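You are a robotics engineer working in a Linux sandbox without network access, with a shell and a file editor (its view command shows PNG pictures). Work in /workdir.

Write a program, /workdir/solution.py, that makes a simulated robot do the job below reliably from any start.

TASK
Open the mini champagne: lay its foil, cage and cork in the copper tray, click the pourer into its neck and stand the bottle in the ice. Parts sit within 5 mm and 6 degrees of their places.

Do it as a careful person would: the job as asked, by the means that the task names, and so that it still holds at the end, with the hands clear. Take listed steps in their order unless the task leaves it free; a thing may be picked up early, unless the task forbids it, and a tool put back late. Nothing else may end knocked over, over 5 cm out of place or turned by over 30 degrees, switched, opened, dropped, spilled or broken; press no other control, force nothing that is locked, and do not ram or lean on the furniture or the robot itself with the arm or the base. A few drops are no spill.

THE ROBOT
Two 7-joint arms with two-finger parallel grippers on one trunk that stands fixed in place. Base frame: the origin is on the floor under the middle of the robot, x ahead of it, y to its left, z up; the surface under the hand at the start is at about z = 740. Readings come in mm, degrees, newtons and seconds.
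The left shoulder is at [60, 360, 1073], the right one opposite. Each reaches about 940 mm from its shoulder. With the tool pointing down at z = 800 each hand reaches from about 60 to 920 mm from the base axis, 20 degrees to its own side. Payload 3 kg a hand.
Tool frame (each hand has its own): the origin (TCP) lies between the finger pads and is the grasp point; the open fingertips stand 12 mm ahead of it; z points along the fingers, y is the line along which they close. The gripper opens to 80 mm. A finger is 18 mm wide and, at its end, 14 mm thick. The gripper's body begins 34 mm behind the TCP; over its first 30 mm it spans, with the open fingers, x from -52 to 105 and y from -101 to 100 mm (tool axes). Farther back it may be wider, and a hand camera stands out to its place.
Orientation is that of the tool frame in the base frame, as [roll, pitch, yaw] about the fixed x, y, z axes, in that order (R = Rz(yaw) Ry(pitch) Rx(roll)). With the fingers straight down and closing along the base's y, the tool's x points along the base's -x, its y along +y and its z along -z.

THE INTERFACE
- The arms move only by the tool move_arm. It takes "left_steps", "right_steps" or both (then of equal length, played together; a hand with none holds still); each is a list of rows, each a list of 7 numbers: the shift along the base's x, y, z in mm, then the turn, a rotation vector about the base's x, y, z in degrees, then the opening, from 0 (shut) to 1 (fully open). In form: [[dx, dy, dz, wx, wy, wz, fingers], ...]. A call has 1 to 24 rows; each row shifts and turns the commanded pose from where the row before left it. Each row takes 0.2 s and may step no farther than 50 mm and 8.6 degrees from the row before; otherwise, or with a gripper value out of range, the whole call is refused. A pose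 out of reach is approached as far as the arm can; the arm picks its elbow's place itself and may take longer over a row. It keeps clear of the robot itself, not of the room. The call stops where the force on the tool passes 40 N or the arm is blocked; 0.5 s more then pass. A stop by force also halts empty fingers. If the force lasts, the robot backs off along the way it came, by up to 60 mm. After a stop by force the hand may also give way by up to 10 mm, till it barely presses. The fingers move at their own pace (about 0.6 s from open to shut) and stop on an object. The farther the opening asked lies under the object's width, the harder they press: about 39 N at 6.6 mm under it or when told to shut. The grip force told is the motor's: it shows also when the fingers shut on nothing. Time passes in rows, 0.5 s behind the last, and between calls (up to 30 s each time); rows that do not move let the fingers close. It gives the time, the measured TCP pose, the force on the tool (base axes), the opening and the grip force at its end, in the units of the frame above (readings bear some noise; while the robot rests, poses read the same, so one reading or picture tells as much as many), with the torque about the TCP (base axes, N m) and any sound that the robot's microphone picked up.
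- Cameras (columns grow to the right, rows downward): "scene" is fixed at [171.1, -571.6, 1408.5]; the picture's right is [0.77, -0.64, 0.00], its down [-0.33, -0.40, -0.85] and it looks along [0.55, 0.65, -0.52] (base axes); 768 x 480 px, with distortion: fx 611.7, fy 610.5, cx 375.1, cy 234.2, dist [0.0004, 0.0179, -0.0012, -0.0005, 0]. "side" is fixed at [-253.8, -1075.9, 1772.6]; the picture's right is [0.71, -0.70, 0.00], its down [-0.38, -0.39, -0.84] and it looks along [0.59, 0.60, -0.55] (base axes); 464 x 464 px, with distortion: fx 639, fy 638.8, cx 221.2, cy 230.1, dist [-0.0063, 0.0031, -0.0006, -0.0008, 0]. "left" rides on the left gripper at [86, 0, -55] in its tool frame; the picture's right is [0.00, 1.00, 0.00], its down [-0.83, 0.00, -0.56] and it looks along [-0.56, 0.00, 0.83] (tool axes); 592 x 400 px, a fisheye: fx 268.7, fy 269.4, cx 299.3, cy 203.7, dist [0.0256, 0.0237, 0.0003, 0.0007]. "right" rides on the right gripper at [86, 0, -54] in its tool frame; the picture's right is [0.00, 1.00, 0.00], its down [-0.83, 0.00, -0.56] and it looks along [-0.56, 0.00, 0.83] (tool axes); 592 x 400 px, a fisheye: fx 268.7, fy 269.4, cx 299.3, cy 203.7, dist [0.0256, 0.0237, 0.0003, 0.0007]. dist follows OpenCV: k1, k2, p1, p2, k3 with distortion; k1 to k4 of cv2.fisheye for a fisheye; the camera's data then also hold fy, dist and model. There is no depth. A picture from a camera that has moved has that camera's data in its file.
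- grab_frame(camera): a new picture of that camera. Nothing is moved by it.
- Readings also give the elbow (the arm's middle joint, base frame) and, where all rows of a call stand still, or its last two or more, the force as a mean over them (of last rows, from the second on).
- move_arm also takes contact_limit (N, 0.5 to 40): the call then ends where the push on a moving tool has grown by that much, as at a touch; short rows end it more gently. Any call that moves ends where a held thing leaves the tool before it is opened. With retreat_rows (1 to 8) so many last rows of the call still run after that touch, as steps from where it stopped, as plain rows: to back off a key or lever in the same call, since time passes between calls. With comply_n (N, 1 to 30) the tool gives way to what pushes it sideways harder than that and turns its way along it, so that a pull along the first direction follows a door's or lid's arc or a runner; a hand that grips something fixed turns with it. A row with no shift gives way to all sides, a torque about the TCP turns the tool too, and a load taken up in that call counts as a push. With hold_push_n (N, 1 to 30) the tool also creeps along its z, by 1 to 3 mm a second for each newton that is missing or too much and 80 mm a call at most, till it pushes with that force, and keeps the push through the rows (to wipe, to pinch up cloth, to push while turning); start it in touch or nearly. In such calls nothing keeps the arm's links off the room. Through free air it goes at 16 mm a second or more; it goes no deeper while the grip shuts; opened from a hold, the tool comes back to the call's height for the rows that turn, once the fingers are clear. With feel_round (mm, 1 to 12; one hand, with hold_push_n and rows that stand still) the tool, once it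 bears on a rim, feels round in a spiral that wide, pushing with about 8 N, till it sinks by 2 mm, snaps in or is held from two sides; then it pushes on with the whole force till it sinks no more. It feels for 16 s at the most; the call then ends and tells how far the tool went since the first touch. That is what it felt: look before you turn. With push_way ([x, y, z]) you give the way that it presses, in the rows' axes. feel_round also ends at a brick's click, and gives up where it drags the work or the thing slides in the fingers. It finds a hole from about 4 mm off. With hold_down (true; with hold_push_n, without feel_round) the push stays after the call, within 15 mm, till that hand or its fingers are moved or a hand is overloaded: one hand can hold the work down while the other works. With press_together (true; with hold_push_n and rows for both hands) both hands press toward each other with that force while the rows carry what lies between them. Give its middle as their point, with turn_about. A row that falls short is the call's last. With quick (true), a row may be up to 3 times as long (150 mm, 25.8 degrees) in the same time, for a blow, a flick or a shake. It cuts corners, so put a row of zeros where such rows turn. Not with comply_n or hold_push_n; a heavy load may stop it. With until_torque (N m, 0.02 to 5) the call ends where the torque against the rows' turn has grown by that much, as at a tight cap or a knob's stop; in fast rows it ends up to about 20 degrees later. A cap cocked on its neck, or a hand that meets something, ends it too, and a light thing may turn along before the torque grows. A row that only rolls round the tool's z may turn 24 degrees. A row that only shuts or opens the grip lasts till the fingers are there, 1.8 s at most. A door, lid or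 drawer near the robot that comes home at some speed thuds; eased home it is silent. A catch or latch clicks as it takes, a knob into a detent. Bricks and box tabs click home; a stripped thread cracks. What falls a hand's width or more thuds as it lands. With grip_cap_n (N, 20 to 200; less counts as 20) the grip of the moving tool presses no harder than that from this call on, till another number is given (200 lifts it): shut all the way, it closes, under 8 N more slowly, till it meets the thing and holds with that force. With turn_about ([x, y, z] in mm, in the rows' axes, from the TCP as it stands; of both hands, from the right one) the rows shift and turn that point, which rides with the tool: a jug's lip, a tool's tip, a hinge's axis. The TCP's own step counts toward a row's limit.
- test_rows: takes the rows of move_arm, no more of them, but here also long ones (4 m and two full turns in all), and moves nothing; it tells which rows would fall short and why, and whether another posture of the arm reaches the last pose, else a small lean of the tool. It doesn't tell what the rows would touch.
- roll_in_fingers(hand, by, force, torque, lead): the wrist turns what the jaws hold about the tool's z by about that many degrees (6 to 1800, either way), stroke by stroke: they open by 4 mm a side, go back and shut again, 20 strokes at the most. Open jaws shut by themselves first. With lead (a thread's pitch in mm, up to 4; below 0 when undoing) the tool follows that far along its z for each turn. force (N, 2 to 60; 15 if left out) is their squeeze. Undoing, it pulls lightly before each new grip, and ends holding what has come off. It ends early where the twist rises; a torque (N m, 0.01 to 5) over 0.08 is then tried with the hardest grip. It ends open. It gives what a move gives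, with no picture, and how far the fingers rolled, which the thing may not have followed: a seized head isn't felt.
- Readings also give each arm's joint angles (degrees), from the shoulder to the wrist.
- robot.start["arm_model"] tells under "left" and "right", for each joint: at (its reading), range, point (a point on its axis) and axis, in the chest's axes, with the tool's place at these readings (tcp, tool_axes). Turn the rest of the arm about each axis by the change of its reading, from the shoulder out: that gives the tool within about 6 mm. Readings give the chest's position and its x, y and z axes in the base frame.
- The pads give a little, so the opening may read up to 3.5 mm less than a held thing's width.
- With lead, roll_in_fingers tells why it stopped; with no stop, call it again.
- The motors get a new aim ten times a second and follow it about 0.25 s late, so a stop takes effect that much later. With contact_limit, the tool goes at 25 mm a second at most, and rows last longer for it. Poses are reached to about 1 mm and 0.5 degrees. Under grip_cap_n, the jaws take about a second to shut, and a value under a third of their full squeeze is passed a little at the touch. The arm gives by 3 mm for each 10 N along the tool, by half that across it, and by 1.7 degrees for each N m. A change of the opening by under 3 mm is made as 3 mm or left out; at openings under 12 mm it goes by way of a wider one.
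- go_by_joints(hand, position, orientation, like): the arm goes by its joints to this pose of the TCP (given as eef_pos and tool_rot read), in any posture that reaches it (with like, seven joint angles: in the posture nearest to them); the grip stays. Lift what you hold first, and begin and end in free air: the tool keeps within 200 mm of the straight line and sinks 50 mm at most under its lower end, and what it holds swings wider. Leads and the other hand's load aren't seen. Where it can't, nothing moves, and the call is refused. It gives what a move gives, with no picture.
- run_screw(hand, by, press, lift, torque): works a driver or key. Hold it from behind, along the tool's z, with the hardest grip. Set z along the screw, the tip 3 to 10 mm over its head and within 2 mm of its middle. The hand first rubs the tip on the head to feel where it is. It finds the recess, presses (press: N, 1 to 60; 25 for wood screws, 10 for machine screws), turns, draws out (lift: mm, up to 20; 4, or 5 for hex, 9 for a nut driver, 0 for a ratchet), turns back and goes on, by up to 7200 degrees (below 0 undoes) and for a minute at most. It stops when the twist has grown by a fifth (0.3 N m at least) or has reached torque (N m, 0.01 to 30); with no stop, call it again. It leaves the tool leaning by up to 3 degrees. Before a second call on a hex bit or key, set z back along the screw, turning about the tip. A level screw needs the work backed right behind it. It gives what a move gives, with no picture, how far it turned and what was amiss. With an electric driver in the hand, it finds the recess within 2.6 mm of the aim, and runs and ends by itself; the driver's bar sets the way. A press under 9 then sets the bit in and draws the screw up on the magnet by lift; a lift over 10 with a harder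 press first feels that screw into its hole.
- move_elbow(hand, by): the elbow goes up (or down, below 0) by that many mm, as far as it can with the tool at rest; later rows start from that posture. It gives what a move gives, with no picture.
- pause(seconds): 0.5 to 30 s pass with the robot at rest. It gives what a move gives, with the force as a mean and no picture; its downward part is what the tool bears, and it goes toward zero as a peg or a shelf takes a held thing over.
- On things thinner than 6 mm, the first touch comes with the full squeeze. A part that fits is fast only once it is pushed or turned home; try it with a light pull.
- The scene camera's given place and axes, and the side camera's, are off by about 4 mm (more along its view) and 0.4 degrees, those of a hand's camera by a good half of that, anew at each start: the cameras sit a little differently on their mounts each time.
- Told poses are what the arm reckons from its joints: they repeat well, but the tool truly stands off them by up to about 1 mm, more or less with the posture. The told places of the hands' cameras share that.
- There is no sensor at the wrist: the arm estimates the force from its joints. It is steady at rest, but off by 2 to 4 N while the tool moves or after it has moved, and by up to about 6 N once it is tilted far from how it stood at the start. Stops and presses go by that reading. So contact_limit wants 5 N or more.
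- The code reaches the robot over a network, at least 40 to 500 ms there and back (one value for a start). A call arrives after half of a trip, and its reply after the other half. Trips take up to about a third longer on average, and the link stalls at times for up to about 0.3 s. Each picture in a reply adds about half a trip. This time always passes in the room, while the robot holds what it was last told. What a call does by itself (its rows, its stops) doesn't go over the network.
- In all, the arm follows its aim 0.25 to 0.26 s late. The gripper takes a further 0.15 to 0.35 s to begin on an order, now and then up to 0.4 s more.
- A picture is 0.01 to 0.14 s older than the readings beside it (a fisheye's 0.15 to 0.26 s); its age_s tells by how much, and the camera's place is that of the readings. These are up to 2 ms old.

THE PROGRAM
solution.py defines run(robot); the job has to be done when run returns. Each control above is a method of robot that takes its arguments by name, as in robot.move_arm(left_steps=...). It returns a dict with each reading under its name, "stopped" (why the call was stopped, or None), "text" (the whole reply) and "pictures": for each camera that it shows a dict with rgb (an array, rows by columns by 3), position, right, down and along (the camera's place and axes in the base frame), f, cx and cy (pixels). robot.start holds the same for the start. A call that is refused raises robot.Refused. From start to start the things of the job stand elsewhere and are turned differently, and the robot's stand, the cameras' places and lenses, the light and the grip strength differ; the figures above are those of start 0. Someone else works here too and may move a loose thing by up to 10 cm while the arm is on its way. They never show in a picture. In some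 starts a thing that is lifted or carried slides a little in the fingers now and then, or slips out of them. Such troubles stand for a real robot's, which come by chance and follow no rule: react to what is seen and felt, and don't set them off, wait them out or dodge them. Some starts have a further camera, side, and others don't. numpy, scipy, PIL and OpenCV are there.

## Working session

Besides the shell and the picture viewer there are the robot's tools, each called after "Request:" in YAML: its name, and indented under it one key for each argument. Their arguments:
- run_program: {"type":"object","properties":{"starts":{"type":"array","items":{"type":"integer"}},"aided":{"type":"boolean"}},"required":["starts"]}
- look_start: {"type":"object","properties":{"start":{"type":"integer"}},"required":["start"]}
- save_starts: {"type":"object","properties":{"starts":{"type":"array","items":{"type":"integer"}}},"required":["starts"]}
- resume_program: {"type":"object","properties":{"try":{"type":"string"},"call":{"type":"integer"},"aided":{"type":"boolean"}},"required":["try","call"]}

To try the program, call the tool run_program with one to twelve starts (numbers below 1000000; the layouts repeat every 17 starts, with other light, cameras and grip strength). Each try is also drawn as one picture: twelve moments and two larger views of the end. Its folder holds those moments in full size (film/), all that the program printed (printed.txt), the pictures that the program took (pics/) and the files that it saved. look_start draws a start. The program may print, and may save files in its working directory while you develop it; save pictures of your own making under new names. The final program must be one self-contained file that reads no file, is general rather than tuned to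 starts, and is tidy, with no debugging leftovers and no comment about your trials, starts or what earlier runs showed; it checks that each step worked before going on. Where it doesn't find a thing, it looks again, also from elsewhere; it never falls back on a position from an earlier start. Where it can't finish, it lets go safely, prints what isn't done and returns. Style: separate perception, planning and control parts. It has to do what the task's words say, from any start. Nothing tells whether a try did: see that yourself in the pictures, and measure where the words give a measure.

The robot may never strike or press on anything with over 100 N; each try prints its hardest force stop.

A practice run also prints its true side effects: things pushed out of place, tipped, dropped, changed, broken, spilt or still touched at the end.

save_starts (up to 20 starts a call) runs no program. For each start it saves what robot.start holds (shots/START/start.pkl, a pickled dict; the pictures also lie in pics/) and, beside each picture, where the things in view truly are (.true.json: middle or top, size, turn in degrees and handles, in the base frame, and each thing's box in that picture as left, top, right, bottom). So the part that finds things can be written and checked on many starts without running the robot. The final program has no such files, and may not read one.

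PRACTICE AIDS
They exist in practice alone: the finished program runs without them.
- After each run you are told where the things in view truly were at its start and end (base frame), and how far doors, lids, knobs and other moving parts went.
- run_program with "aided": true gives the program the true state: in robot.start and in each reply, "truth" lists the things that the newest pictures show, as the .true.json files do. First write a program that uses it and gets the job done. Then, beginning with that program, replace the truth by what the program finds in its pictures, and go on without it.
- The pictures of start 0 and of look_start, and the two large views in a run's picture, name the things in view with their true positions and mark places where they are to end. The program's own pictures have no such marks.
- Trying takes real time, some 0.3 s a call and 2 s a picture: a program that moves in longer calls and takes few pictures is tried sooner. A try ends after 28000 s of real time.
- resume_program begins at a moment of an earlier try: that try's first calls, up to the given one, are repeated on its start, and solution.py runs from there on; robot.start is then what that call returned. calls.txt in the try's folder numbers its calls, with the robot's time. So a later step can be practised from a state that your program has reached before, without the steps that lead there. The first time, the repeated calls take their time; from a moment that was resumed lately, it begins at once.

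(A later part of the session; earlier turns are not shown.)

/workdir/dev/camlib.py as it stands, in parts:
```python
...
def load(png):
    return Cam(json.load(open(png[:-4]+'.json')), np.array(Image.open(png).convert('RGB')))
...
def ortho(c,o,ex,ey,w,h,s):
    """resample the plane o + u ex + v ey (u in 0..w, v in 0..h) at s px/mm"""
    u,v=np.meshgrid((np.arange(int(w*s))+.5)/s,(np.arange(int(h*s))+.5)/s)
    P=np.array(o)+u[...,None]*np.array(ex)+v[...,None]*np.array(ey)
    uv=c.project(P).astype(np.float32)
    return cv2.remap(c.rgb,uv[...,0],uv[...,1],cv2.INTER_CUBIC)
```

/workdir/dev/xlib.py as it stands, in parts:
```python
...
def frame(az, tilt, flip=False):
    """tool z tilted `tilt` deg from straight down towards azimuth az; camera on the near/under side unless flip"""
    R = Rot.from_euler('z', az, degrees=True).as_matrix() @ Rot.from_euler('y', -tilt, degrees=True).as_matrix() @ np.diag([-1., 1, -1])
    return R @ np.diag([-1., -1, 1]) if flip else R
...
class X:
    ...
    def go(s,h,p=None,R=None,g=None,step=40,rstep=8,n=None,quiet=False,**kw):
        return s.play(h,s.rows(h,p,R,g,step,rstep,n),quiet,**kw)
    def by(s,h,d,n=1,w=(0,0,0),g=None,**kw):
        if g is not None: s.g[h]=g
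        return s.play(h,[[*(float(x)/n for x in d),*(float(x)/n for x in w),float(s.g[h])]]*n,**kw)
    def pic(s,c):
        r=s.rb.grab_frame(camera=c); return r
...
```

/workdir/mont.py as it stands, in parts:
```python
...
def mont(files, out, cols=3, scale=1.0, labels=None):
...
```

```bash
cd /workdir; ls -R runs/003_start6 | head -120; head -50 runs/003_start6/printed.txt; cat runs/003_start6/calls.txt | head -20
```

```text
runs/003_start6:
calls.txt
film
film.png
pics
printed.txt
solution.py

runs/003_start6/film:
00_0s.png
01_0s.png
02_6s.png
03_6s.png
04_11s.png
05_11s.png
06_16s.png
07_16s.png
08_22s.png
09_22s.png
10_25s.png
11_25s.png

runs/003_start6/pics:
000_left.json
000_left.png
000_right.json
000_right.png
000_scene.json
000_scene.png
000_side.json
000_side.png
005_right.json
005_right.png
008_right.json
008_right.png
011_right.json
011_right.png
015_right.json
015_right.png
018_right.json
018_right.png
022_right.json
022_right.png
025_right.json
025_right.png
029_right.json
029_right.png
032_right.json
032_right.png
{'stopped': None, 'text': 'every row is in reach', 'every row is in reach': '', 'truth': [{'name': 'chiller tray', 'centre': [784.0, -140.0, 788.0], 'size': [260.0, 150.0, 96.0], 'yaw': -111.0, 'tilt': 0, 'foot_top_z': [740.0, 836.0]}, {'name': 'mini champagne bottle', 'centre': [729.0, 165.0, 835.0], 'size': [56.0, 56.0, 190.0], 'yaw': -103.0, 'tilt': 0, 'foot_top_z': [740.0, 930.0]}, {'name': 'gold foil', 'centre': [729.0, 165.0, 932.0], 'size': [36.0, 36.0, 42.0], 'yaw': -103.0, 'tilt': 0, 'foot_top_z': [910.0, 953.0]}, {'name': 'copper pourer', 'centre': [635.0, -90.0, 777.0], 'size': [27.0, 27.0, 68.0], 'yaw': -90.0, 'tilt': 0, 'foot_top_z': [743.0, 811.0]}], 'pictures': {}}
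goal [ 960.86987763 -174.19473517 1064.19818473]
t=3.8 stop=None
   r p=[960.5, -174.9, 1065.6] r=[180.0, 60.1, -160.5] F=[-1.1, 2.3, -0.2] M=[0.05, -0.23, -0.34] w=80.0 g=0.0 q=[3.1, 58.7, 15.9, 55.6, 0.3, 7.6, -16.0]
time: 3.8
left_eef_pos: [508.7, 187.8, 1129.5]
left_tool_rot: [-179.9, 0.0, -179.9]
left_force: [-0.9, 0.2, 0.5]
left_moment: [-0.07, -0.07, -0.07]
left_width: 80.0
left_grip_force: 0.1
left_joint angles: [12.0, -14.0, 8.3, 125.2, 2.2, 68.6, 19.3]
left_elbow: [60.0, 347.9, 1398.8]
right_eef_pos: [960.5, -174.9, 1065.6]
right_tool_rot: [180.0, 60.1, -160.5]
right_force: [-1.1, 2.3, -0.2]
right_moment: [0.05, -0.23, -0.34]
right_width: 80.0
right_grip_force: 0.0
right_joint angles: [3.1, 58.7, 15.9, 55.6, 0.3, 7.6, -16.0]
right_elbow: [370.2, -321.1, 1170.0]
right joints allow a turn about the tool's z of: [160.0, -220.0]
chest position: [-0.1, 0.1, 1073.1]
chest axes: [[1.0, 0.0, 0.0], [0.0, 1.0, 0.0], [0.0, 0.0, 1.0]] dict_keys(['stopped', 'text', 'time', 'left_eef_pos', 'left_tool_rot', 'left_force', 'left_moment', 'left_width', 'left_grip_force', 'left_joint angles', 'left_elbow', 'right_eef_pos', 'right_tool_rot', 'right_force', 'right_moment', 'right_width', 'right_grip_force', 'right_joint angles', 'right_elbow', "right joints allow a turn about the tool's z of", 'chest position', 'chest axes', 'truth', 'pictures']) dict_keys([])
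goal [1024.90410472 -315.90354128  981.29846529]
t=7.4 stop=None
   r p=[995.9, -253.6, 1019.1] r=[-179.7, 62.6, -159.7] F=[-1.9, 1.6, 2.3] M=[-0.02, 0.08, -0.2] w=80.0 g=0.0 q=[-0.2, 80.1, 27.1, 24.6, 0.0, 17.5, -30.5]
goal [1043.72639034 -309.16469828  948.78457358]
t=9.5 stop=None
   r p=[996.1, -256.3, 1015.7] r=[180.0, 63.3, -160.0] F=[-1.4, 2.3, 1.2] M=[-0.11, 0.21, -0.47] w=80.0 g=0.1 q=[-1.5, 78.8, 28.3, 28.3, 0.4, 15.0, -31.8]
goal [1034.82011756 -211.4482616   994.5824575 ]
t=11.9 stop=None
   r p=[996.0, -255.1, 1014.6] r=[-179.9, 63.3, -159.9] F=[-3.0, 1.7, 1.6] M=[0.03, -0.21, -0.17] w=80.0 g=0.0 q=[-1.5, 78.7, 28.4, 28.7, 0.2, 14.7, -31.7]
goal [1100.88344329 -283.39026719 1057.03457358]
t=14.1 stop=None
   r p=[996.1, -255.6, 1016.1] r=[-179.9, 63.3, -159.9] F=[-0.1, 2.0, -0.2] M=[-0.05, -0.1, -0.21] w=80.0 g=0.0 q=[-1.6, 78.5, 28.4, 28.9, 0.2, 14.7, -31.7]
goal [1067.17618278 -189.24240163 1057.03457358]
t=16.2 stop=None
   r p=[996.0, -255.5, 1016.0] r=[-179.9, 63.3, -160.0] F=[-0.3, 2.0, -0.1] M=[-0.05, -0.11, -0.21] w=80.0 g=0.1 q=[-1.6, 78.5, 28.4, 28.9, 0.2, 14.7, -31.7]
goal [1033.46892227  -95.09453607 1057.03457358]
t=18.4 stop=None
   r p=[996.2, -251.9, 1017.1] r=[-179.3, 63.7, -159.9] F=[-1.8, 2.0, 0.8] M=[-0.04, -0.18, -0.38] w=80.0 g=0.0 q=[-0.1, 80.1, 27.1, 25.5, 0.2, 15.4, -30.6]
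goal [ 979.32657603 -103.85724316 1026.9024575 ]
t=21.0 stop=None
   r p=[985.0, -177.8, 1021.5] r=[-179.8, 66.8, -159.9] F=[-1.9, 1.9, 2.7] M=[-0.21, 0.05, -0.35] w=80.0 g=0.0 q=[5.6, 80.1, 22.9, 26.5, -0.8, 9.5, -23.8]
goal [ 952.36076762  -28.53895072 1026.9024575 ]
t=23.9 stop=None
   r p=[966.4, -104.2, 1024.1] r=[-179.5, 68.4, -159.6] F=[-1.7, 0.9, 1.5] M=[0.05, -0.09, 0.04] w=80.0 g=0.0 q=[13.7, 82.3, 11.4, 22.2, 0.6, 7.8, -13.0]
taken dict_keys(['stopped', 'text', 'taken', 'truth', 'pictures'])
    T {'name': 'chiller tray', 'centre': [784.0, -140.0, 788.0], 'size': [260.0, 150.0, 96.0], 'yaw': -111.0, 'tilt': 0, 'foot_top_z': [740.0, 836.0]}
1 0.2 s test_rows
2 3.8 s move_arm
3 5.5 s move_arm
4 5.7 s grab_frame
5 7.4 s move_arm
6 8.3 s move_arm
7 8.5 s grab_frame
8 9.5 s move_arm
9 10.5 s move_arm
10 10.7 s grab_frame
11 11.9 s move_arm
12 12.8 s move_arm
13 13.1 s grab_frame
14 14.1 s move_arm
15 15.0 s move_arm
16 15.2 s grab_frame
17 16.2 s move_arm
18 17.2 s move_arm
19 17.4 s grab_frame
20 18.4 s move_arm
```

View /workdir/runs/003_start6/film.png

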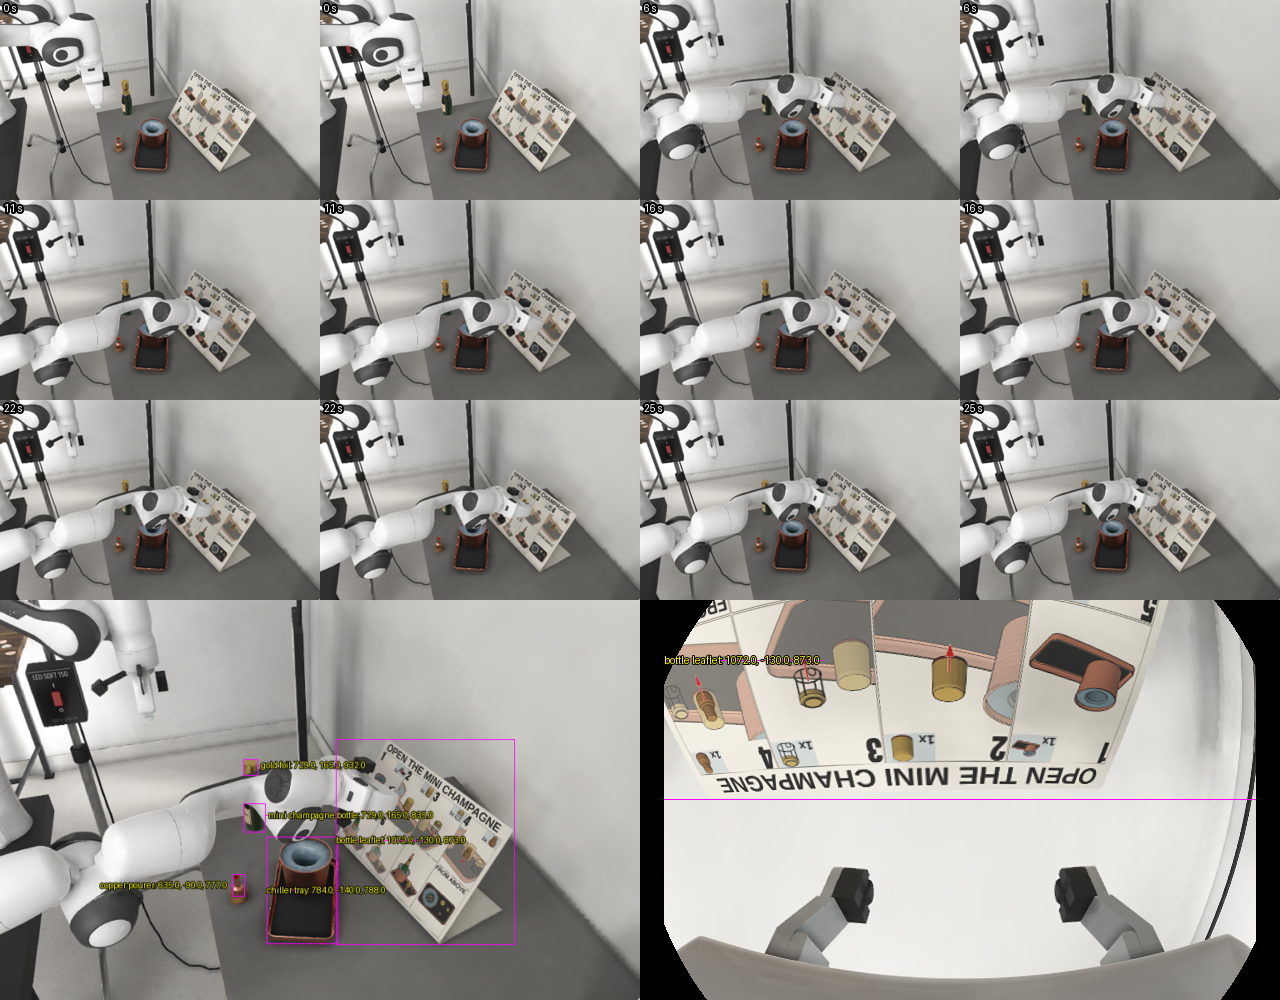

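```bash
cd /workdir; cat > dev/kin.py <<'E'
import numpy as np
from scipy.spatial.transform import Rotation as Rot
def rod(a,t):
    K=np.array([[0,-a[2],a[1]],[a[2],0,-a[0]],[-a[1],a[0],0]]); return np.eye(3)+np.sin(t)*K+(1-np.cos(t))*K@K
class Kin:
    def __init__(s,st,h):
        m=st['arm_model'][h]; c=np.array(st['chest position']); A=np.array(st['chest axes']).T
        s.q0=np.array(m['at']); s.lim=np.array(m['range']); s.pt=np.array(m['point'])@A.T+c; s.ax=np.array(m['axis'])@A.T
        s.ax/=np.linalg.norm(s.ax,axis=1,keepdims=True)
        s.tcp=A@np.array(m['tcp'])+c; s.R0=A@np.array(m['tool_axes']).T
    def fk(s,q):
        R=np.eye(3); t=np.zeros(3); P=[];Ax=[]
        for i in range(7):
            P.append(R@s.pt[i]+t); Ax.append(R@s.ax[i])
            r=rod(s.ax[i],np.radians(q[i]-s.q0[i])); t=t+R@(s.pt[i]-r@s.pt[i]); R=R@r
        return R@s.tcp+t,R@s.R0,np.array(P),np.array(Ax)
    def ik(s,p,R,q,it=60):
        q=np.array(q,float)
        for _ in range(it):
            p0,R0,P,A=s.fk(q)
            e=np.r_[p-p0,200*Rot.from_matrix(R@R0.T).as_rotvec()]
            if np.linalg.norm(e)<.2: break
            J=np.r_[np.cross(A,p0-P).T,200*A.T]
            dq=np.degrees(J.T@np.linalg.solve(J@J.T+100*np.eye(6),e)); dq*=min(1,15/np.abs(dq).max())
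            q=np.clip(q+dq,s.lim[:,0],s.lim[:,1])
        return q,np.linalg.norm(e)
E
cat > dev/x1.py <<'E'
def run(robot):
    x=X(robot)
    yaw=np.radians(-11); ex=np.array([np.cos(yaw),np.sin(yaw),0]); ey=np.array([-ex[1],ex[0],0]); up=.5*ey+np.array([0,0,.866]); nn=-.866*ey+np.array([0,0,.5])
    az=np.degrees(np.arctan2(ey[1],ey[0]))
    mid=np.array([560,235,740.])-96.5*ey
    x.go('left',[400,480,1250])
    for u,v,d,tilt,da in ((60,170,240,45,-10),(155,150,130,55,-15),(155,110,120,50,-15),(170,90,115,48,-15),(150,210,115,60,-15),(50,210,115,60,-10),(50,130,120,50,-10),(-50,130,120,50,-10),(-150,150,130,50,-10)):
        R=frame(az+da,tilt); cam=mid+u*ex+v*up+d*nn
        p=cam-R@np.array([86,0,-55])
        print('goal',p, (p-mid)@nn)
        r=x.go('right',p,R)
        x.by('right',(0,0,0),quiet=True)
        r=x.pic('right')
E
cat dev/xlib.py dev/x1.py > solution.py
```

```text
(no output)
```

Request:
run_program:
  starts: [5]
  aided: true

```text
start 5: the program ran to its end; ended at 24 s after 28 calls; force stops 1, the hardest at 58 N; side effects: none; picture: runs/004_start5/film.png
truly, at the start (base frame, mm): chiller tray middle [584.0, -57.0, 788.0], turned -167.0 degrees; mini champagne bottle middle [317.0, -6.0, 835.0], turned 121.0 degrees; gold foil middle [317.0, -6.0, 932.0], turned 121.0 degrees; copper pourer middle [540.0, -215.0, 777.0], turned 0.0 degrees; bottle leaflet middle [560.0, 235.0, 873.0], turned -11.0 degrees
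truly, at the end (base frame, mm): chiller tray middle [584.0, -57.0, 788.0], turned -167.0 degrees; mini champagne bottle middle [317.0, -6.0, 835.0], turned 121.0 degrees; gold foil middle [317.0, -6.0, 932.0], turned 121.0 degrees; copper pourer middle [540.0, -215.0, 777.0], turned 0.0 degrees; bottle leaflet middle [560.0, 235.0, 873.0], turned -11.0 degrees
t=2.7 stop=stopped in row 9 (left hand): the force on the tool passed its limit at 58 N (the readings are from after the stop); the commanded pose is now the measured one
   l p=[412.0, 449.6, 1232.0] r=[-179.5, -0.7, 177.9] F=[0.2, -3.8, -1.6] M=[-0.17, -0.15, -0.05] w=80.1 g=0.1 q=[-0.9, -35.0, -9.8, 127.6, -5.2, 87.8, -10.7]
goal [ 612.77560739  101.32124196 1029.14031022] 165.9193431798753
t=5.6 stop=None
   r p=[611.6, 102.9, 1030.6] r=[-179.8, 45.1, -110.7] F=[-1.7, -1.4, -1.4] M=[0.25, -0.34, -0.29] w=80.1 g=0.0 q=[16.1, 22.4, 26.7, 109.2, 48.4, 16.0, -74.6]
goal [727.94242247 158.63705629 973.80037181] 70.49559014604574
t=8.6 stop=None
   r p=[728.4, 157.9, 973.7] r=[179.8, 55.1, -116.3] F=[-2.5, -3.0, -2.3] M=[0.43, -0.27, -0.38] w=80.1 g=0.0 q=[18.5, 49.8, 28.5, 79.0, 46.8, 10.1, -78.8]
goal [727.10745786 150.22986705 925.78650358] 53.77348635182464
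t=11.1 stop=None
   r p=[726.7, 150.3, 925.7] r=[179.8, 50.0, -115.8] F=[-1.8, -1.6, -1.2] M=[0.27, -0.24, -0.3] w=80.1 g=0.0 q=[21.4, 52.3, 23.5, 78.5, 43.3, 11.8, -74.8]
goal [741.1909882  142.70610964 902.54827164] 46.22306398977758
t=12.7 stop=None
   r p=[742.1, 143.3, 902.8] r=[-179.9, 48.0, -116.0] F=[-0.1, -2.6, -0.7] M=[0.28, -0.2, -0.15] w=80.1 g=0.1 q=[22.9, 55.6, 20.1, 74.4, 40.8, 14.0, -72.2]
goal [ 729.59347566  198.42119077 1026.33818473] 62.671614896346796
t=14.9 stop=None
   r p=[729.5, 197.8, 1025.5] r=[-179.8, 59.6, -116.0] F=[-0.6, -2.9, -4.0] M=[0.49, -0.29, -0.09] w=80.1 g=0.0 q=[23.1, 50.3, 26.9, 72.1, 46.5, 10.8, -75.3]
goal [ 624.17995577  220.65482855 1026.33818473] 61.18963307916742
t=16.9 stop=None
   r p=[624.0, 220.6, 1026.4] r=[-179.7, 60.1, -110.7] F=[-2.2, -1.2, -1.9] M=[0.3, -0.18, -0.34] w=80.1 g=0.0 q=[14.1, 43.8, 44.7, 90.5, 54.6, 0.5, -89.3]
goal [618.1514078  183.46970048 943.10650358] 52.18062689906045
t=18.9 stop=None
   r p=[618.2, 182.8, 943.8] r=[-179.6, 50.4, -111.0] F=[-2.6, -0.9, -3.5] M=[0.3, -0.42, -0.39] w=80.1 g=0.0 q=[17.6, 43.3, 35.6, 96.4, 50.8, 2.0, -83.8]
goal [519.98868945 202.55060002 943.10650358] 52.18062689906042
t=20.9 stop=None
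   r p=[520.7, 202.5, 943.7] r=[-179.9, 49.9, -110.9] F=[-0.5, -4.3, -1.8] M=[0.57, -0.15, -0.02] w=80.1 g=0.0 q=[13.2, 42.1, 50.0, 106.8, 60.3, -11.3, -92.3]
goal [422.08165516 222.94687998 965.42650358] 62.18018689906035
t=22.9 stop=None
   r p=[422.1, 222.1, 965.4] r=[179.4, 50.1, -111.5] F=[-0.7, -2.1, -1.9] M=[0.29, -0.11, -0.11] w=80.1 g=0.1 q=[10.6, 42.5, 63.1, 116.1, 58.2, -24.5, -86.8]
```

```bash
cd /workdir/dev; ls ../runs/004_start5/pics/*right.png; cat > leaf.py <<'E'
from camlib import *
import glob,sys
sys.path.insert(0,'..'); from mont import mont
fs=sorted(glob.glob('../runs/004_start5/pics/*right.png'))[1:]
yaw=np.radians(-11); ex=np.array([np.cos(yaw),np.sin(yaw),0]); ey=np.array([-ex[1],ex[0],0]); up=.5*ey+np.array([0,0,.866]); nn=-.866*ey+np.array([0,0,.5])
mid=np.array([560,235,740.])-96.5*ey
ims=[]
for k,(u,v) in ((3,(100,140)),(3,(0,140)),(4,(100,270)),(5,(0,270)),(6,(-100,140)),(8,(-205,140))):
    c=load(fs[k]); ims.append(Image.fromarray(ortho(c,mid+u*ex+v*up,ex,-up,110,135,5.5)))
mont(ims,'../view/a.png',3)
E
python3 leaf.py
```

```text
../runs/004_start5/pics/000_right.png
../runs/004_start5/pics/005_right.png
../runs/004_start5/pics/008_right.png
../runs/004_start5/pics/012_right.png
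../runs/004_start5/pics/015_right.png
../runs/004_start5/pics/018_right.png
../runs/004_start5/pics/022_right.png
../runs/004_start5/pics/025_right.png
../runs/004_start5/pics/028_right.png
../runs/004_start5/pics/032_right.png
```

View /workdir/view/a.png

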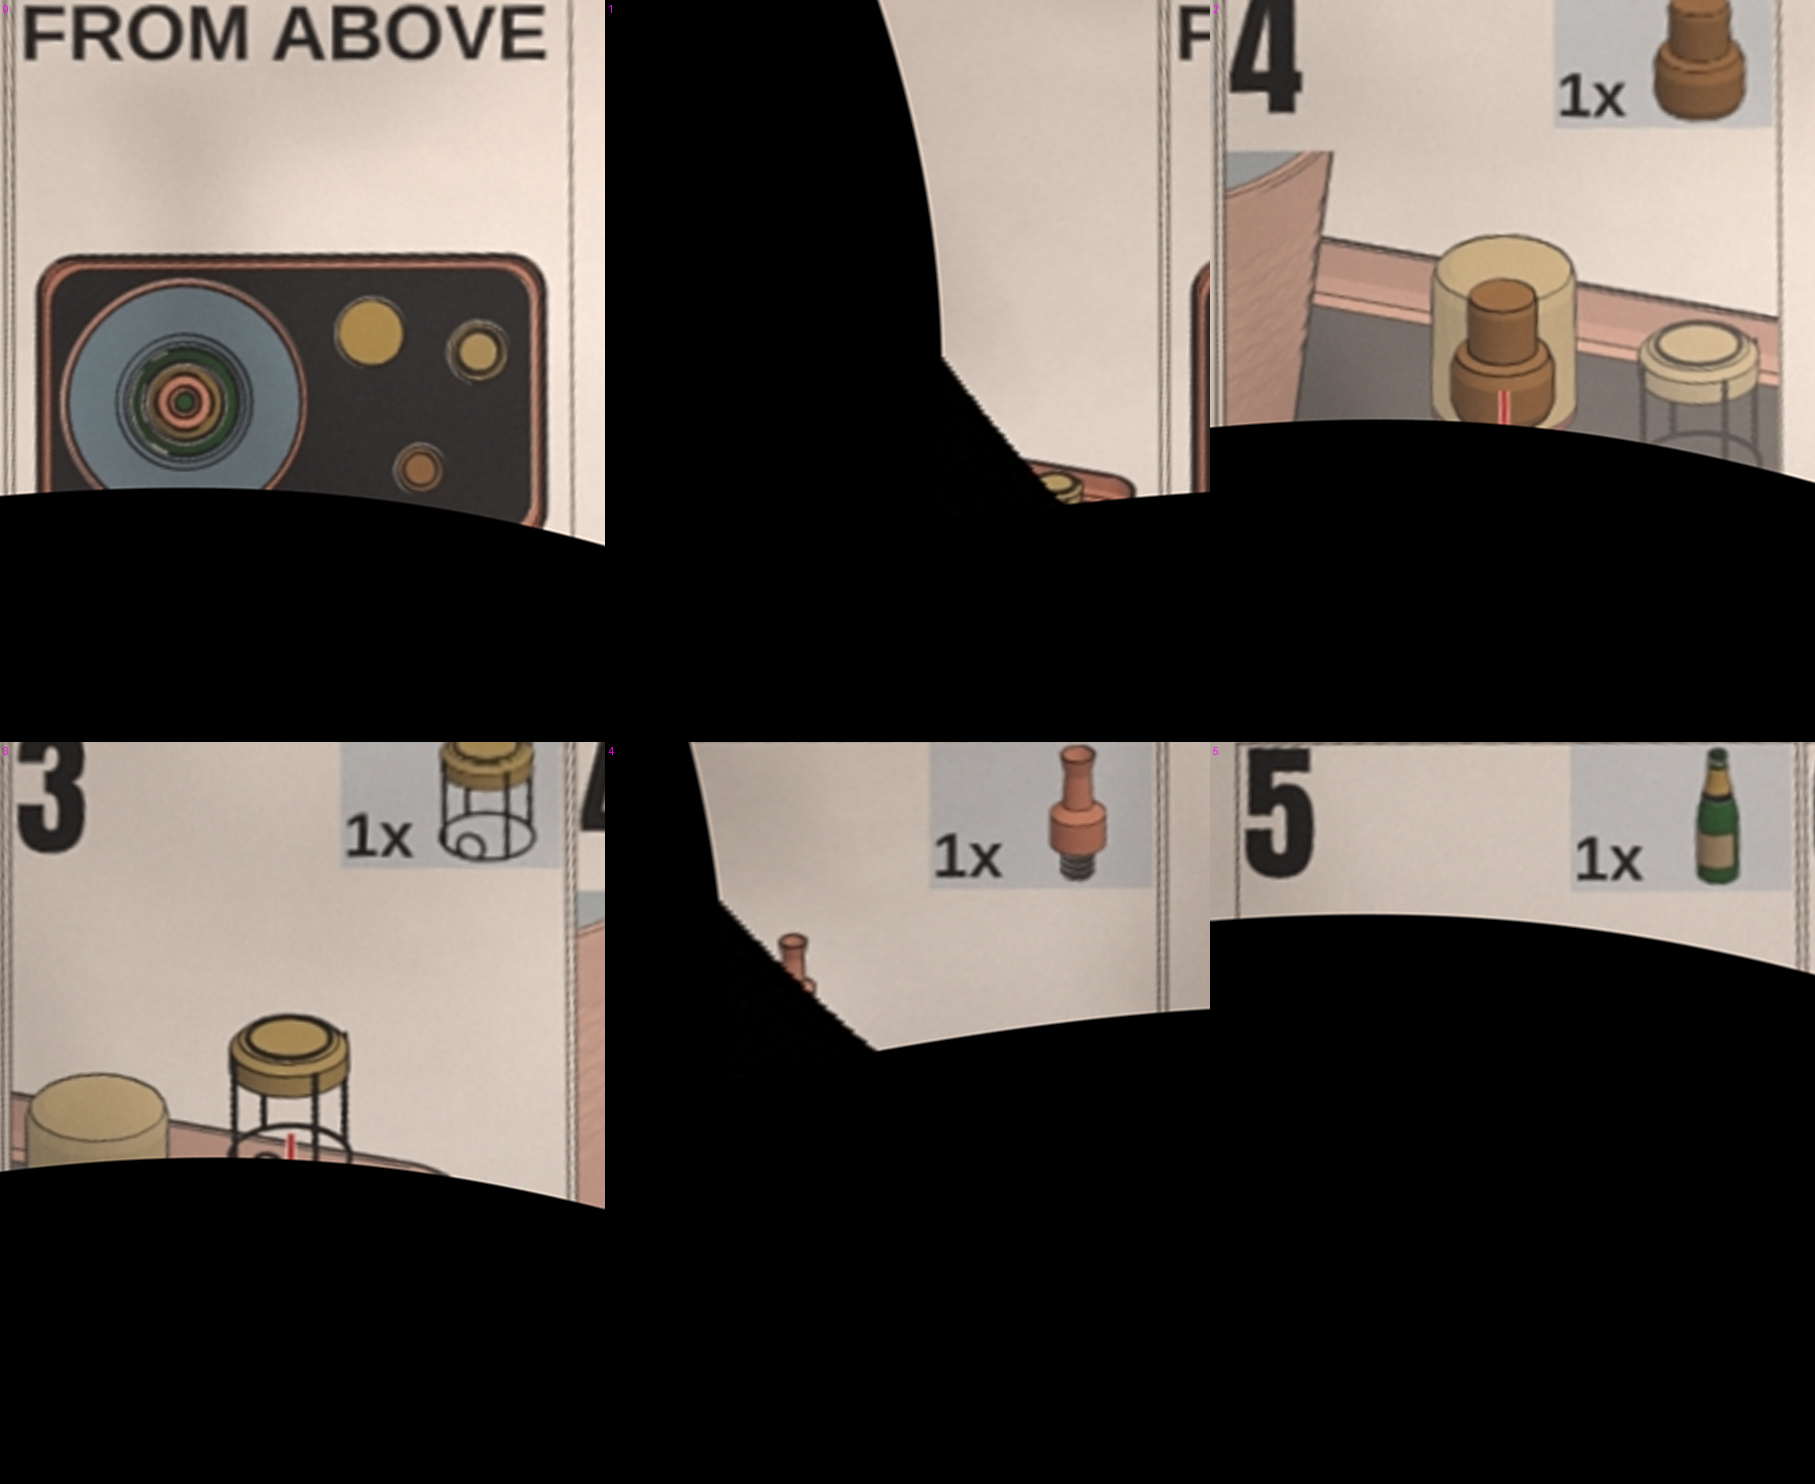

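```bash
cd /workdir; cat > dev/x1.py <<'E'
def run(robot):
    x=X(robot)
    yaw=np.radians(-11); ex=np.array([np.cos(yaw),np.sin(yaw),0]); ey=np.array([-ex[1],ex[0],0]); up=.5*ey+np.array([0,0,.866]); nn=-.866*ey+np.array([0,0,.5])
    az=np.degrees(np.arctan2(ey[1],ey[0]))
    mid=np.array([560,235,740.])-96.5*ey
    x.go('left',[400,300,1250])
    for u,v,d,tilt,da in ((60,170,240,30,-10),(155,95,125,33,-10),(150,85,122,33,0),(165,80,120,33,-5),(150,200,115,38,-5),(50,200,115,38,-5),(50,100,122,33,-5),(-50,100,122,33,-5),(-150,105,122,33,-5),(-150,200,115,38,-5),(-50,200,115,38,-5)):
        R=frame(az+da,tilt); cam=mid+u*ex+v*up+d*nn
        p=cam-R@np.array([86,0,-55])
        print('goal',p, (p-mid)@nn)
        r=x.go('right',p,R,quiet=True)
        x.by('right',(0,0,0),quiet=True)
        r=x.pic('right')
E
cat dev/xlib.py dev/x1.py > solution.py
```

```text
(no output)
```

Request:
run_program:
  starts: [5]

```text
start 5: the program ran to its end; ended at 26 s after 34 calls; force stops 0; side effects: none; picture: runs/005_start5/film.png
truly, at the start (base frame, mm): chiller tray middle [584.0, -57.0, 788.0], turned -167.0 degrees; mini champagne bottle middle [317.0, -6.0, 835.0], turned 121.0 degrees; gold foil middle [317.0, -6.0, 932.0], turned 121.0 degrees; copper pourer middle [540.0, -215.0, 777.0], turned 0.0 degrees; bottle leaflet middle [560.0, 235.0, 873.0], turned -11.0 degrees
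truly, at the end (base frame, mm): chiller tray middle [584.0, -57.0, 788.0], turned -167.0 degrees; mini champagne bottle middle [317.0, -6.0, 835.0], turned 121.0 degrees; gold foil middle [317.0, -6.0, 932.0], turned 121.0 degrees; copper pourer middle [540.0, -215.0, 777.0], turned 0.0 degrees; bottle leaflet middle [560.0, 235.0, 873.0], turned -11.0 degrees
t=1.9 stop=None
   l p=[399.8, 300.3, 1249.8] r=[-179.8, 0.1, -179.8] F=[0.0, -0.8, -0.5] M=[-0.02, -0.09, -0.02] w=80.1 g=0.1 q=[6.9, -37.6, 2.0, 127.5, 1.4, 89.9, 8.7]
goal [ 613.59129892  103.44619105 1002.58860279] 150.70230797225207
goal [718.72999155 146.36438264 885.48207577] 38.291576243529875
goal [696.25897769 149.86521127 875.32207577] 33.94868343107788
goal [719.49619237 144.17026108 869.99207577] 32.285167678832615
goal [716.92234996 209.7474149  980.30629543] 32.12115440100085
goal [618.75963161 228.82831443 980.30629543] 32.12115440100085
goal [608.18667505 174.2293891  888.31207577] 34.28507967883265
goal [510.0239567  193.31028864 888.31207577] 34.285079678832645
goal [412.33826085 214.84525614 892.64207577] 34.2850796788326
goal [422.43419492 266.99011351 980.30629543] 32.121154401000766
goal [520.59691327 247.90921397 980.30629543] 32.12115440100084
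```

```bash
cd /workdir/dev; cat > leaf.py <<'E'
from camlib import *
import glob,sys
sys.path.insert(0,'..'); from mont import mont
fs=sorted(glob.glob('../runs/005_start5/pics/*right.png'))[1:]
yaw=np.radians(-11); ex=np.array([np.cos(yaw),np.sin(yaw),0]); ey=np.array([-ex[1],ex[0],0]); up=.5*ey+np.array([0,0,.866]); nn=-.866*ey+np.array([0,0,.5])
mid=np.array([560,235,740.])-96.5*ey
if __name__=='__main__':
  ims=[]
  for k,(u,v) in ((10,(-102,240)),(5,(-2,240)),(4,(98,240)),(8,(-202,115)),(7,(-102,115)),(6,(-2,115))):
    c=load(fs[k]); ims.append(Image.fromarray(ortho(c,mid+u*ex+v*up,ex,-up,105,100,6)))
  mont(ims,'../view/a.png',3)
  c=load(fs[3]); Image.fromarray(ortho(c,mid+100*ex+105*up,ex,-up,110,75,12)).save('../view/b.png')
E
python3 leaf.py
```

```text
(no output)
```

View /workdir/view/a.png

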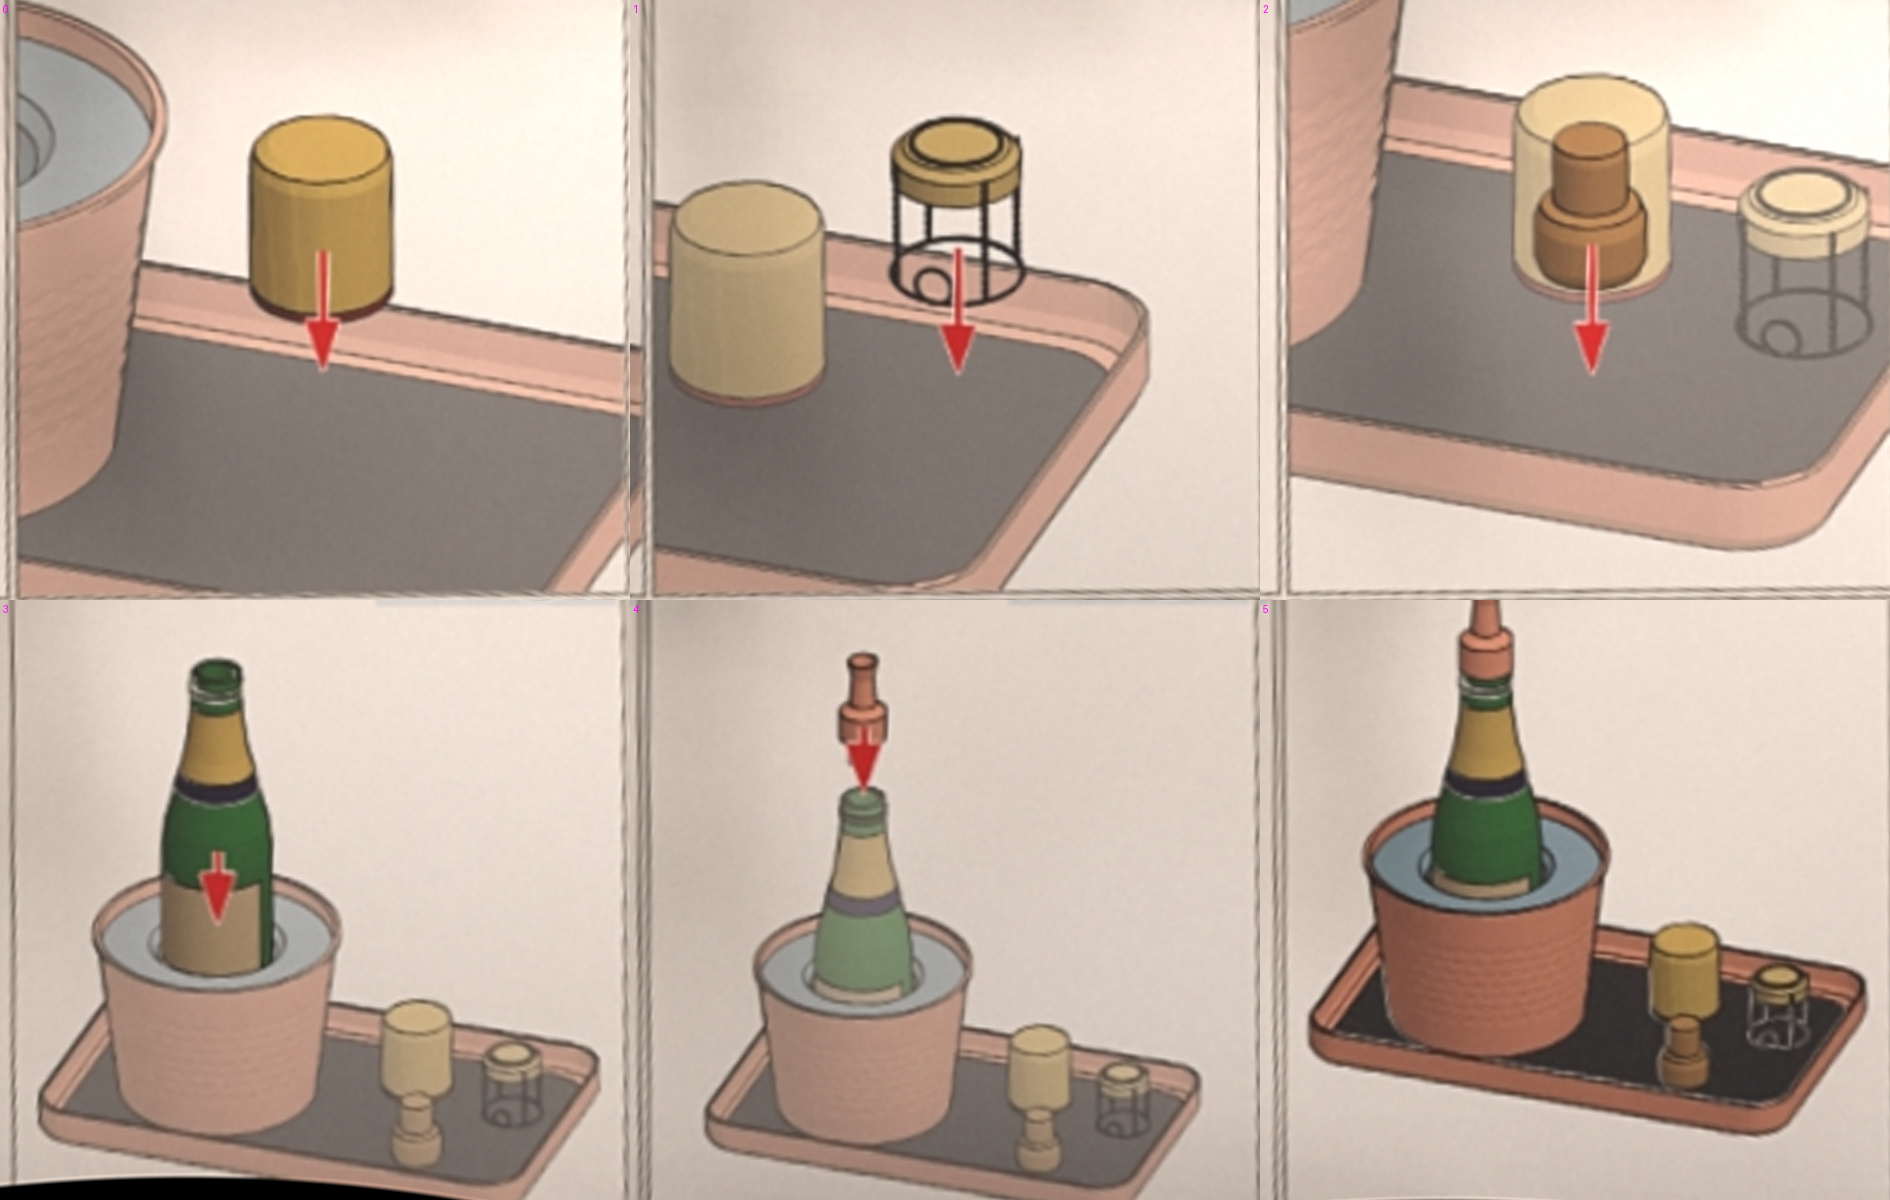

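View /workdir/view/b.png

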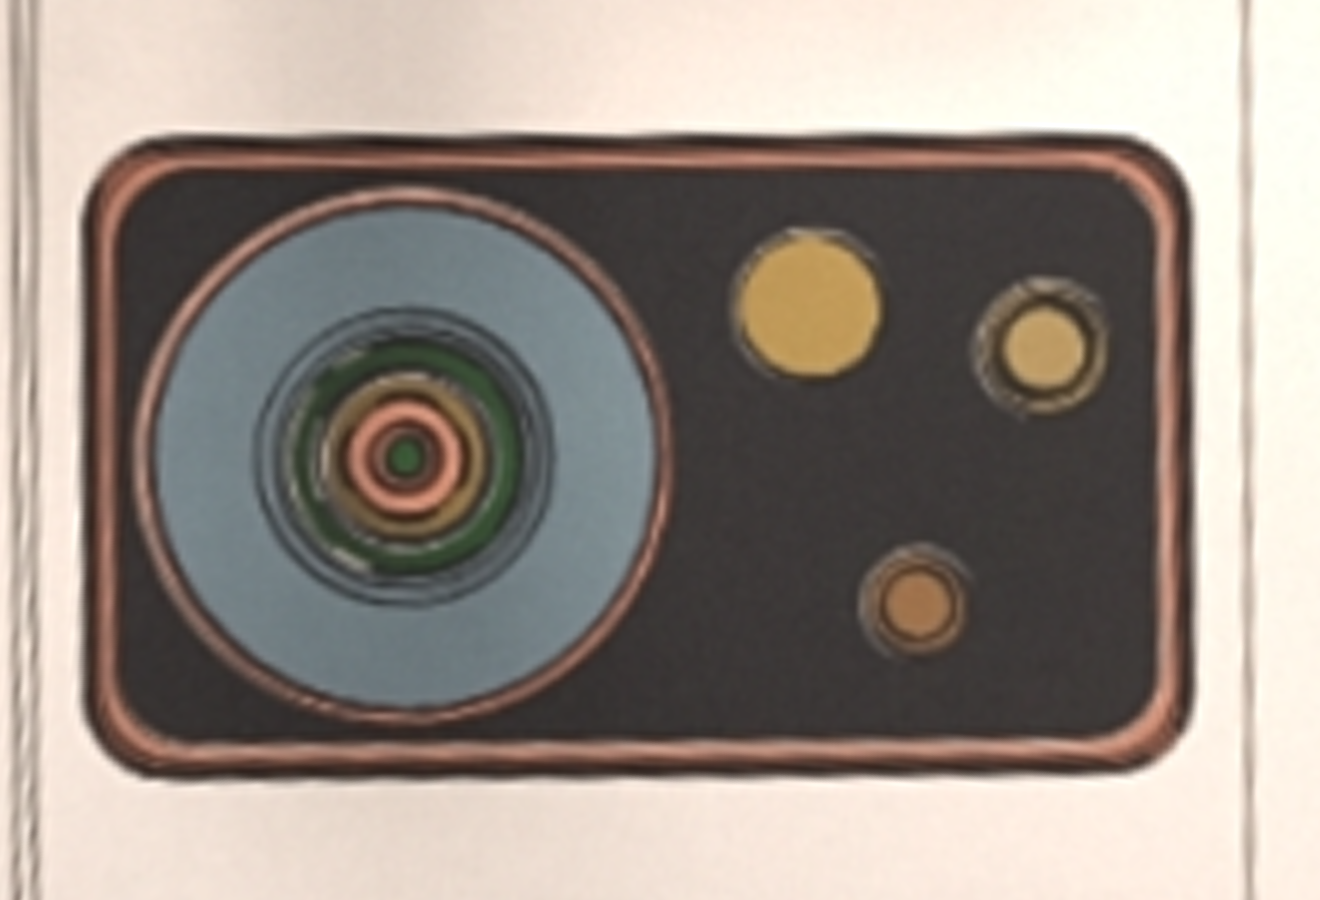

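```bash
cd /workdir/dev
cat > reach.py <<'E'
from kin import *; from xlib import frame
import pickle,json,glob
np.set_printoptions(precision=0,suppress=True,linewidth=200)
for s in range(17):
    th={t['name']:t for f in glob.glob(f'../shots/{s}/pics/*.true.json') for t in json.load(open(f))['things']}
    t=th['chiller tray']; a=np.radians(t['yaw']); R=np.array([[np.cos(a),-np.sin(a)],[np.sin(a),np.cos(a)]]); c=np.array(t['centre'][:2])
    out=f'{s:2d} yaw {t["yaw"]:5.0f} '
    for n,p in (('foil',(40,35)),('cage',(95,25)),('cork',(65,-35)),('ice',(-55,0))):
        q=c+R@p; out+=f' {n} R{np.linalg.norm(q-[60,-360]):4.0f} L{np.linalg.norm(q-[60,360]):4.0f}'
    for n in ('mini champagne bottle','copper pourer'):
        q=np.array(th[n]['centre'][:2]); out+=f' {n[-6:]} R{np.linalg.norm(q-[60,-360]):4.0f} L{np.linalg.norm(q-[60,360]):4.0f}'
    print(out)
st=pickle.load(open('../shots/2/start.pkl','rb')); K=Kin(st,'left')
rng=np.random.default_rng(0)
for az in (-20,-45,-70):
  for tilt in (70,90):
    for flip in (True,):
        R=frame(az,tilt,flip); p=np.array([604,144,850.]); sols=[]
        for k in range(40):
            q,e=K.ik(p,R,rng.uniform(K.lim[:,0],K.lim[:,1])*[.3,.6,.5,1,1,1,1])
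            if e<1:
                _,_,P,_=K.fk(q); m=np.minimum(q-K.lim[:,0],K.lim[:,1]-q).min(); sols.append((m,q,P[3],P[4]))
        sols.sort(key=lambda x:-x[0])
        print(az,tilt,flip)
        for m,q,e,w in sols[:4]: print('    ',round(m),q,e,w)
E
python3 reach.py
```

```text
 0 yaw   -72  foil R 751 L 908 cage R 747 L 948 cork R 684 L 891 ice R 715 L 811 bottle R 780 L 626 pourer R 615 L 660
 1 yaw   -68  foil R 829 L 980 cage R 831 L1021 cork R 765 L 965 ice R 783 L 882 bottle R 871 L 739 pourer R 635 L 730
 2 yaw   -51  foil R 804 L 883 cage R 815 L 931 cork R 748 L 885 ice R 744 L 782 bottle R 742 L 585 pourer R 615 L 660
 3 yaw  -176  foil R 705 L 797 cage R 656 L 749 cork R 706 L 735 ice R 806 L 854 bottle R 748 L 605 pourer R 615 L 660
 4 yaw   -56  foil R 844 L 944 cage R 853 L 990 cork R 786 L 940 ice R 786 L 843 bottle R 872 L 699 pourer R 684 L 673
 5 yaw  -167  foil R 557 L 674 cage R 507 L 637 cork R 556 L 603 ice R 658 L 705 bottle R 437 L 447 pourer R 501 L 749
 6 yaw  -111  foil R 762 L 924 cage R 724 L 931 cork R 690 L 864 ice R 792 L 869 bottle R 850 L 697 pourer R 635 L 730
 7 yaw    61  foil R 837 L 933 cage R 884 L 943 cork R 905 L1003 ice R 799 L 976 bottle R 774 L 714 pourer R 663 L 800
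 8 yaw   -87  foil R 778 L 922 cage R 759 L 949 cork R 704 L 884 ice R 768 L 837 bottle R 689 L 644 pourer R 615 L 660
 9 yaw    -9  foil R 825 L 908 cage R 870 L 963 cork R 818 L 959 ice R 724 L 836 bottle R 880 L 726 pourer R 684 L 673
10 yaw   -72  foil R 744 L 891 cage R 739 L 930 cork R 676 L 873 ice R 711 L 794 bottle R 794 L 707 pourer R 615 L 660
11 yaw   -95  foil R 777 L 877 cage R 748 L 895 cork R 703 L 828 ice R 790 L 804 bottle R 823 L 631 pourer R 615 L 660
12 yaw    -3  foil R 781 L 929 cage R 831 L 981 cork R 788 L 988 ice R 680 L 870 bottle R 758 L 656 pourer R 635 L 730
13 yaw    88  foil R 769 L 866 cage R 799 L 848 cork R 843 L 915 ice R 774 L 947 bottle R 865 L 750 pourer R 681 L 770
14 yaw   -82  foil R 797 L 952 cage R 785 L 984 cork R 725 L 921 ice R 775 L 863 bottle R 798 L 728 pourer R 615 L 660
15 yaw   107  foil R 764 L 793 cage R 784 L 762 cork R 837 L 826 ice R 791 L 887 bottle R 832 L 649 pourer R 615 L 660
16 yaw    58  foil R 783 L 798 cage R 835 L 813 cork R 842 L 870 ice R 725 L 832 bottle R 877 L 741 pourer R 615 L 660
-20 70 True
-20 90 True
     10 [-52.  69.  58. 137. 154.  67. -50.] [ 305.  564. 1144.] [433. 278. 907.]
     6 [-45.  58.  54. 138. 158.  72. -40.] [ 316.  520. 1197.] [429. 268. 917.]
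     5 [-43.  56.  53. 138. 159.  73. -38.] [ 318.  509. 1207.] [428. 266. 919.]
     1 [  72.   43.  -41.  138. -163.   75.   24.] [ 194.  130. 1263.] [397. 182. 931.]
-45 70 True
     22 [-22.  31.  37. 131. 142.  41.  -1.] [ 283.  399. 1309.] [ 489.  261. 1004.]
     22 [-32.  36.  45. 130. 142.  37.  -7.] [ 289.  432. 1294.] [ 495.  268. 1003.]
     21 [ -1.  26.  16. 132. 143.  48.   8.] [ 269.  341. 1323.] [ 478.  251. 1003.]
     21 [  5.  25.  10. 133. 143.  49.  10.] [ 266.  327. 1325.] [ 476.  249. 1002.]
-45 90 True
     37 [-52.  61.  57. 130. 127.  47. -23.] [ 299.  551. 1186.] [482. 315. 931.]
     30 [-56.  69.  61. 129. 125.  41. -28.] [ 291.  577. 1150.] [487. 320. 928.]
     30 [ 134.  -54. -128.  131.  129.   54.  -18.] [ 305.  519. 1218.] [477. 310. 934.]
     27 [-20.  37.  28. 134. 137.  70.  -4.] [ 308.  408. 1281.] [462. 295. 938.]
-70 70 True
     49 [-44.  48.  57. 125.  90.  28.  19.] [ 299.  495. 1250.] [520. 290. 999.]
     48 [-34.  39.  45. 126.  96.  38.  20.] [ 296.  447. 1281.] [519. 290. 999.]
     48 [-27.  36.  38. 126.  99.  43.  21.] [ 294.  424. 1292.] [518. 290. 998.]
     48 [-23.  34.  33. 126. 100.  45.  21.] [ 293.  409. 1297.] [517. 290. 998.]
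-70 90 True
     50 [-24.  42.  29. 124. 102.  68.  12.] [ 318.  434. 1260.] [516. 332. 936.]
     50 [-22.  41.  26. 124. 103.  69.  12.] [ 318.  425. 1262.] [516. 332. 936.]
     49 [-39.  50.  43. 124.  95.  57.  11.] [ 313.  490. 1233.] [518. 333. 937.]
     49 [ -7.  38.  11. 125. 109.  78.  14.] [ 318.  376. 1273.] [513. 331. 935.]
```

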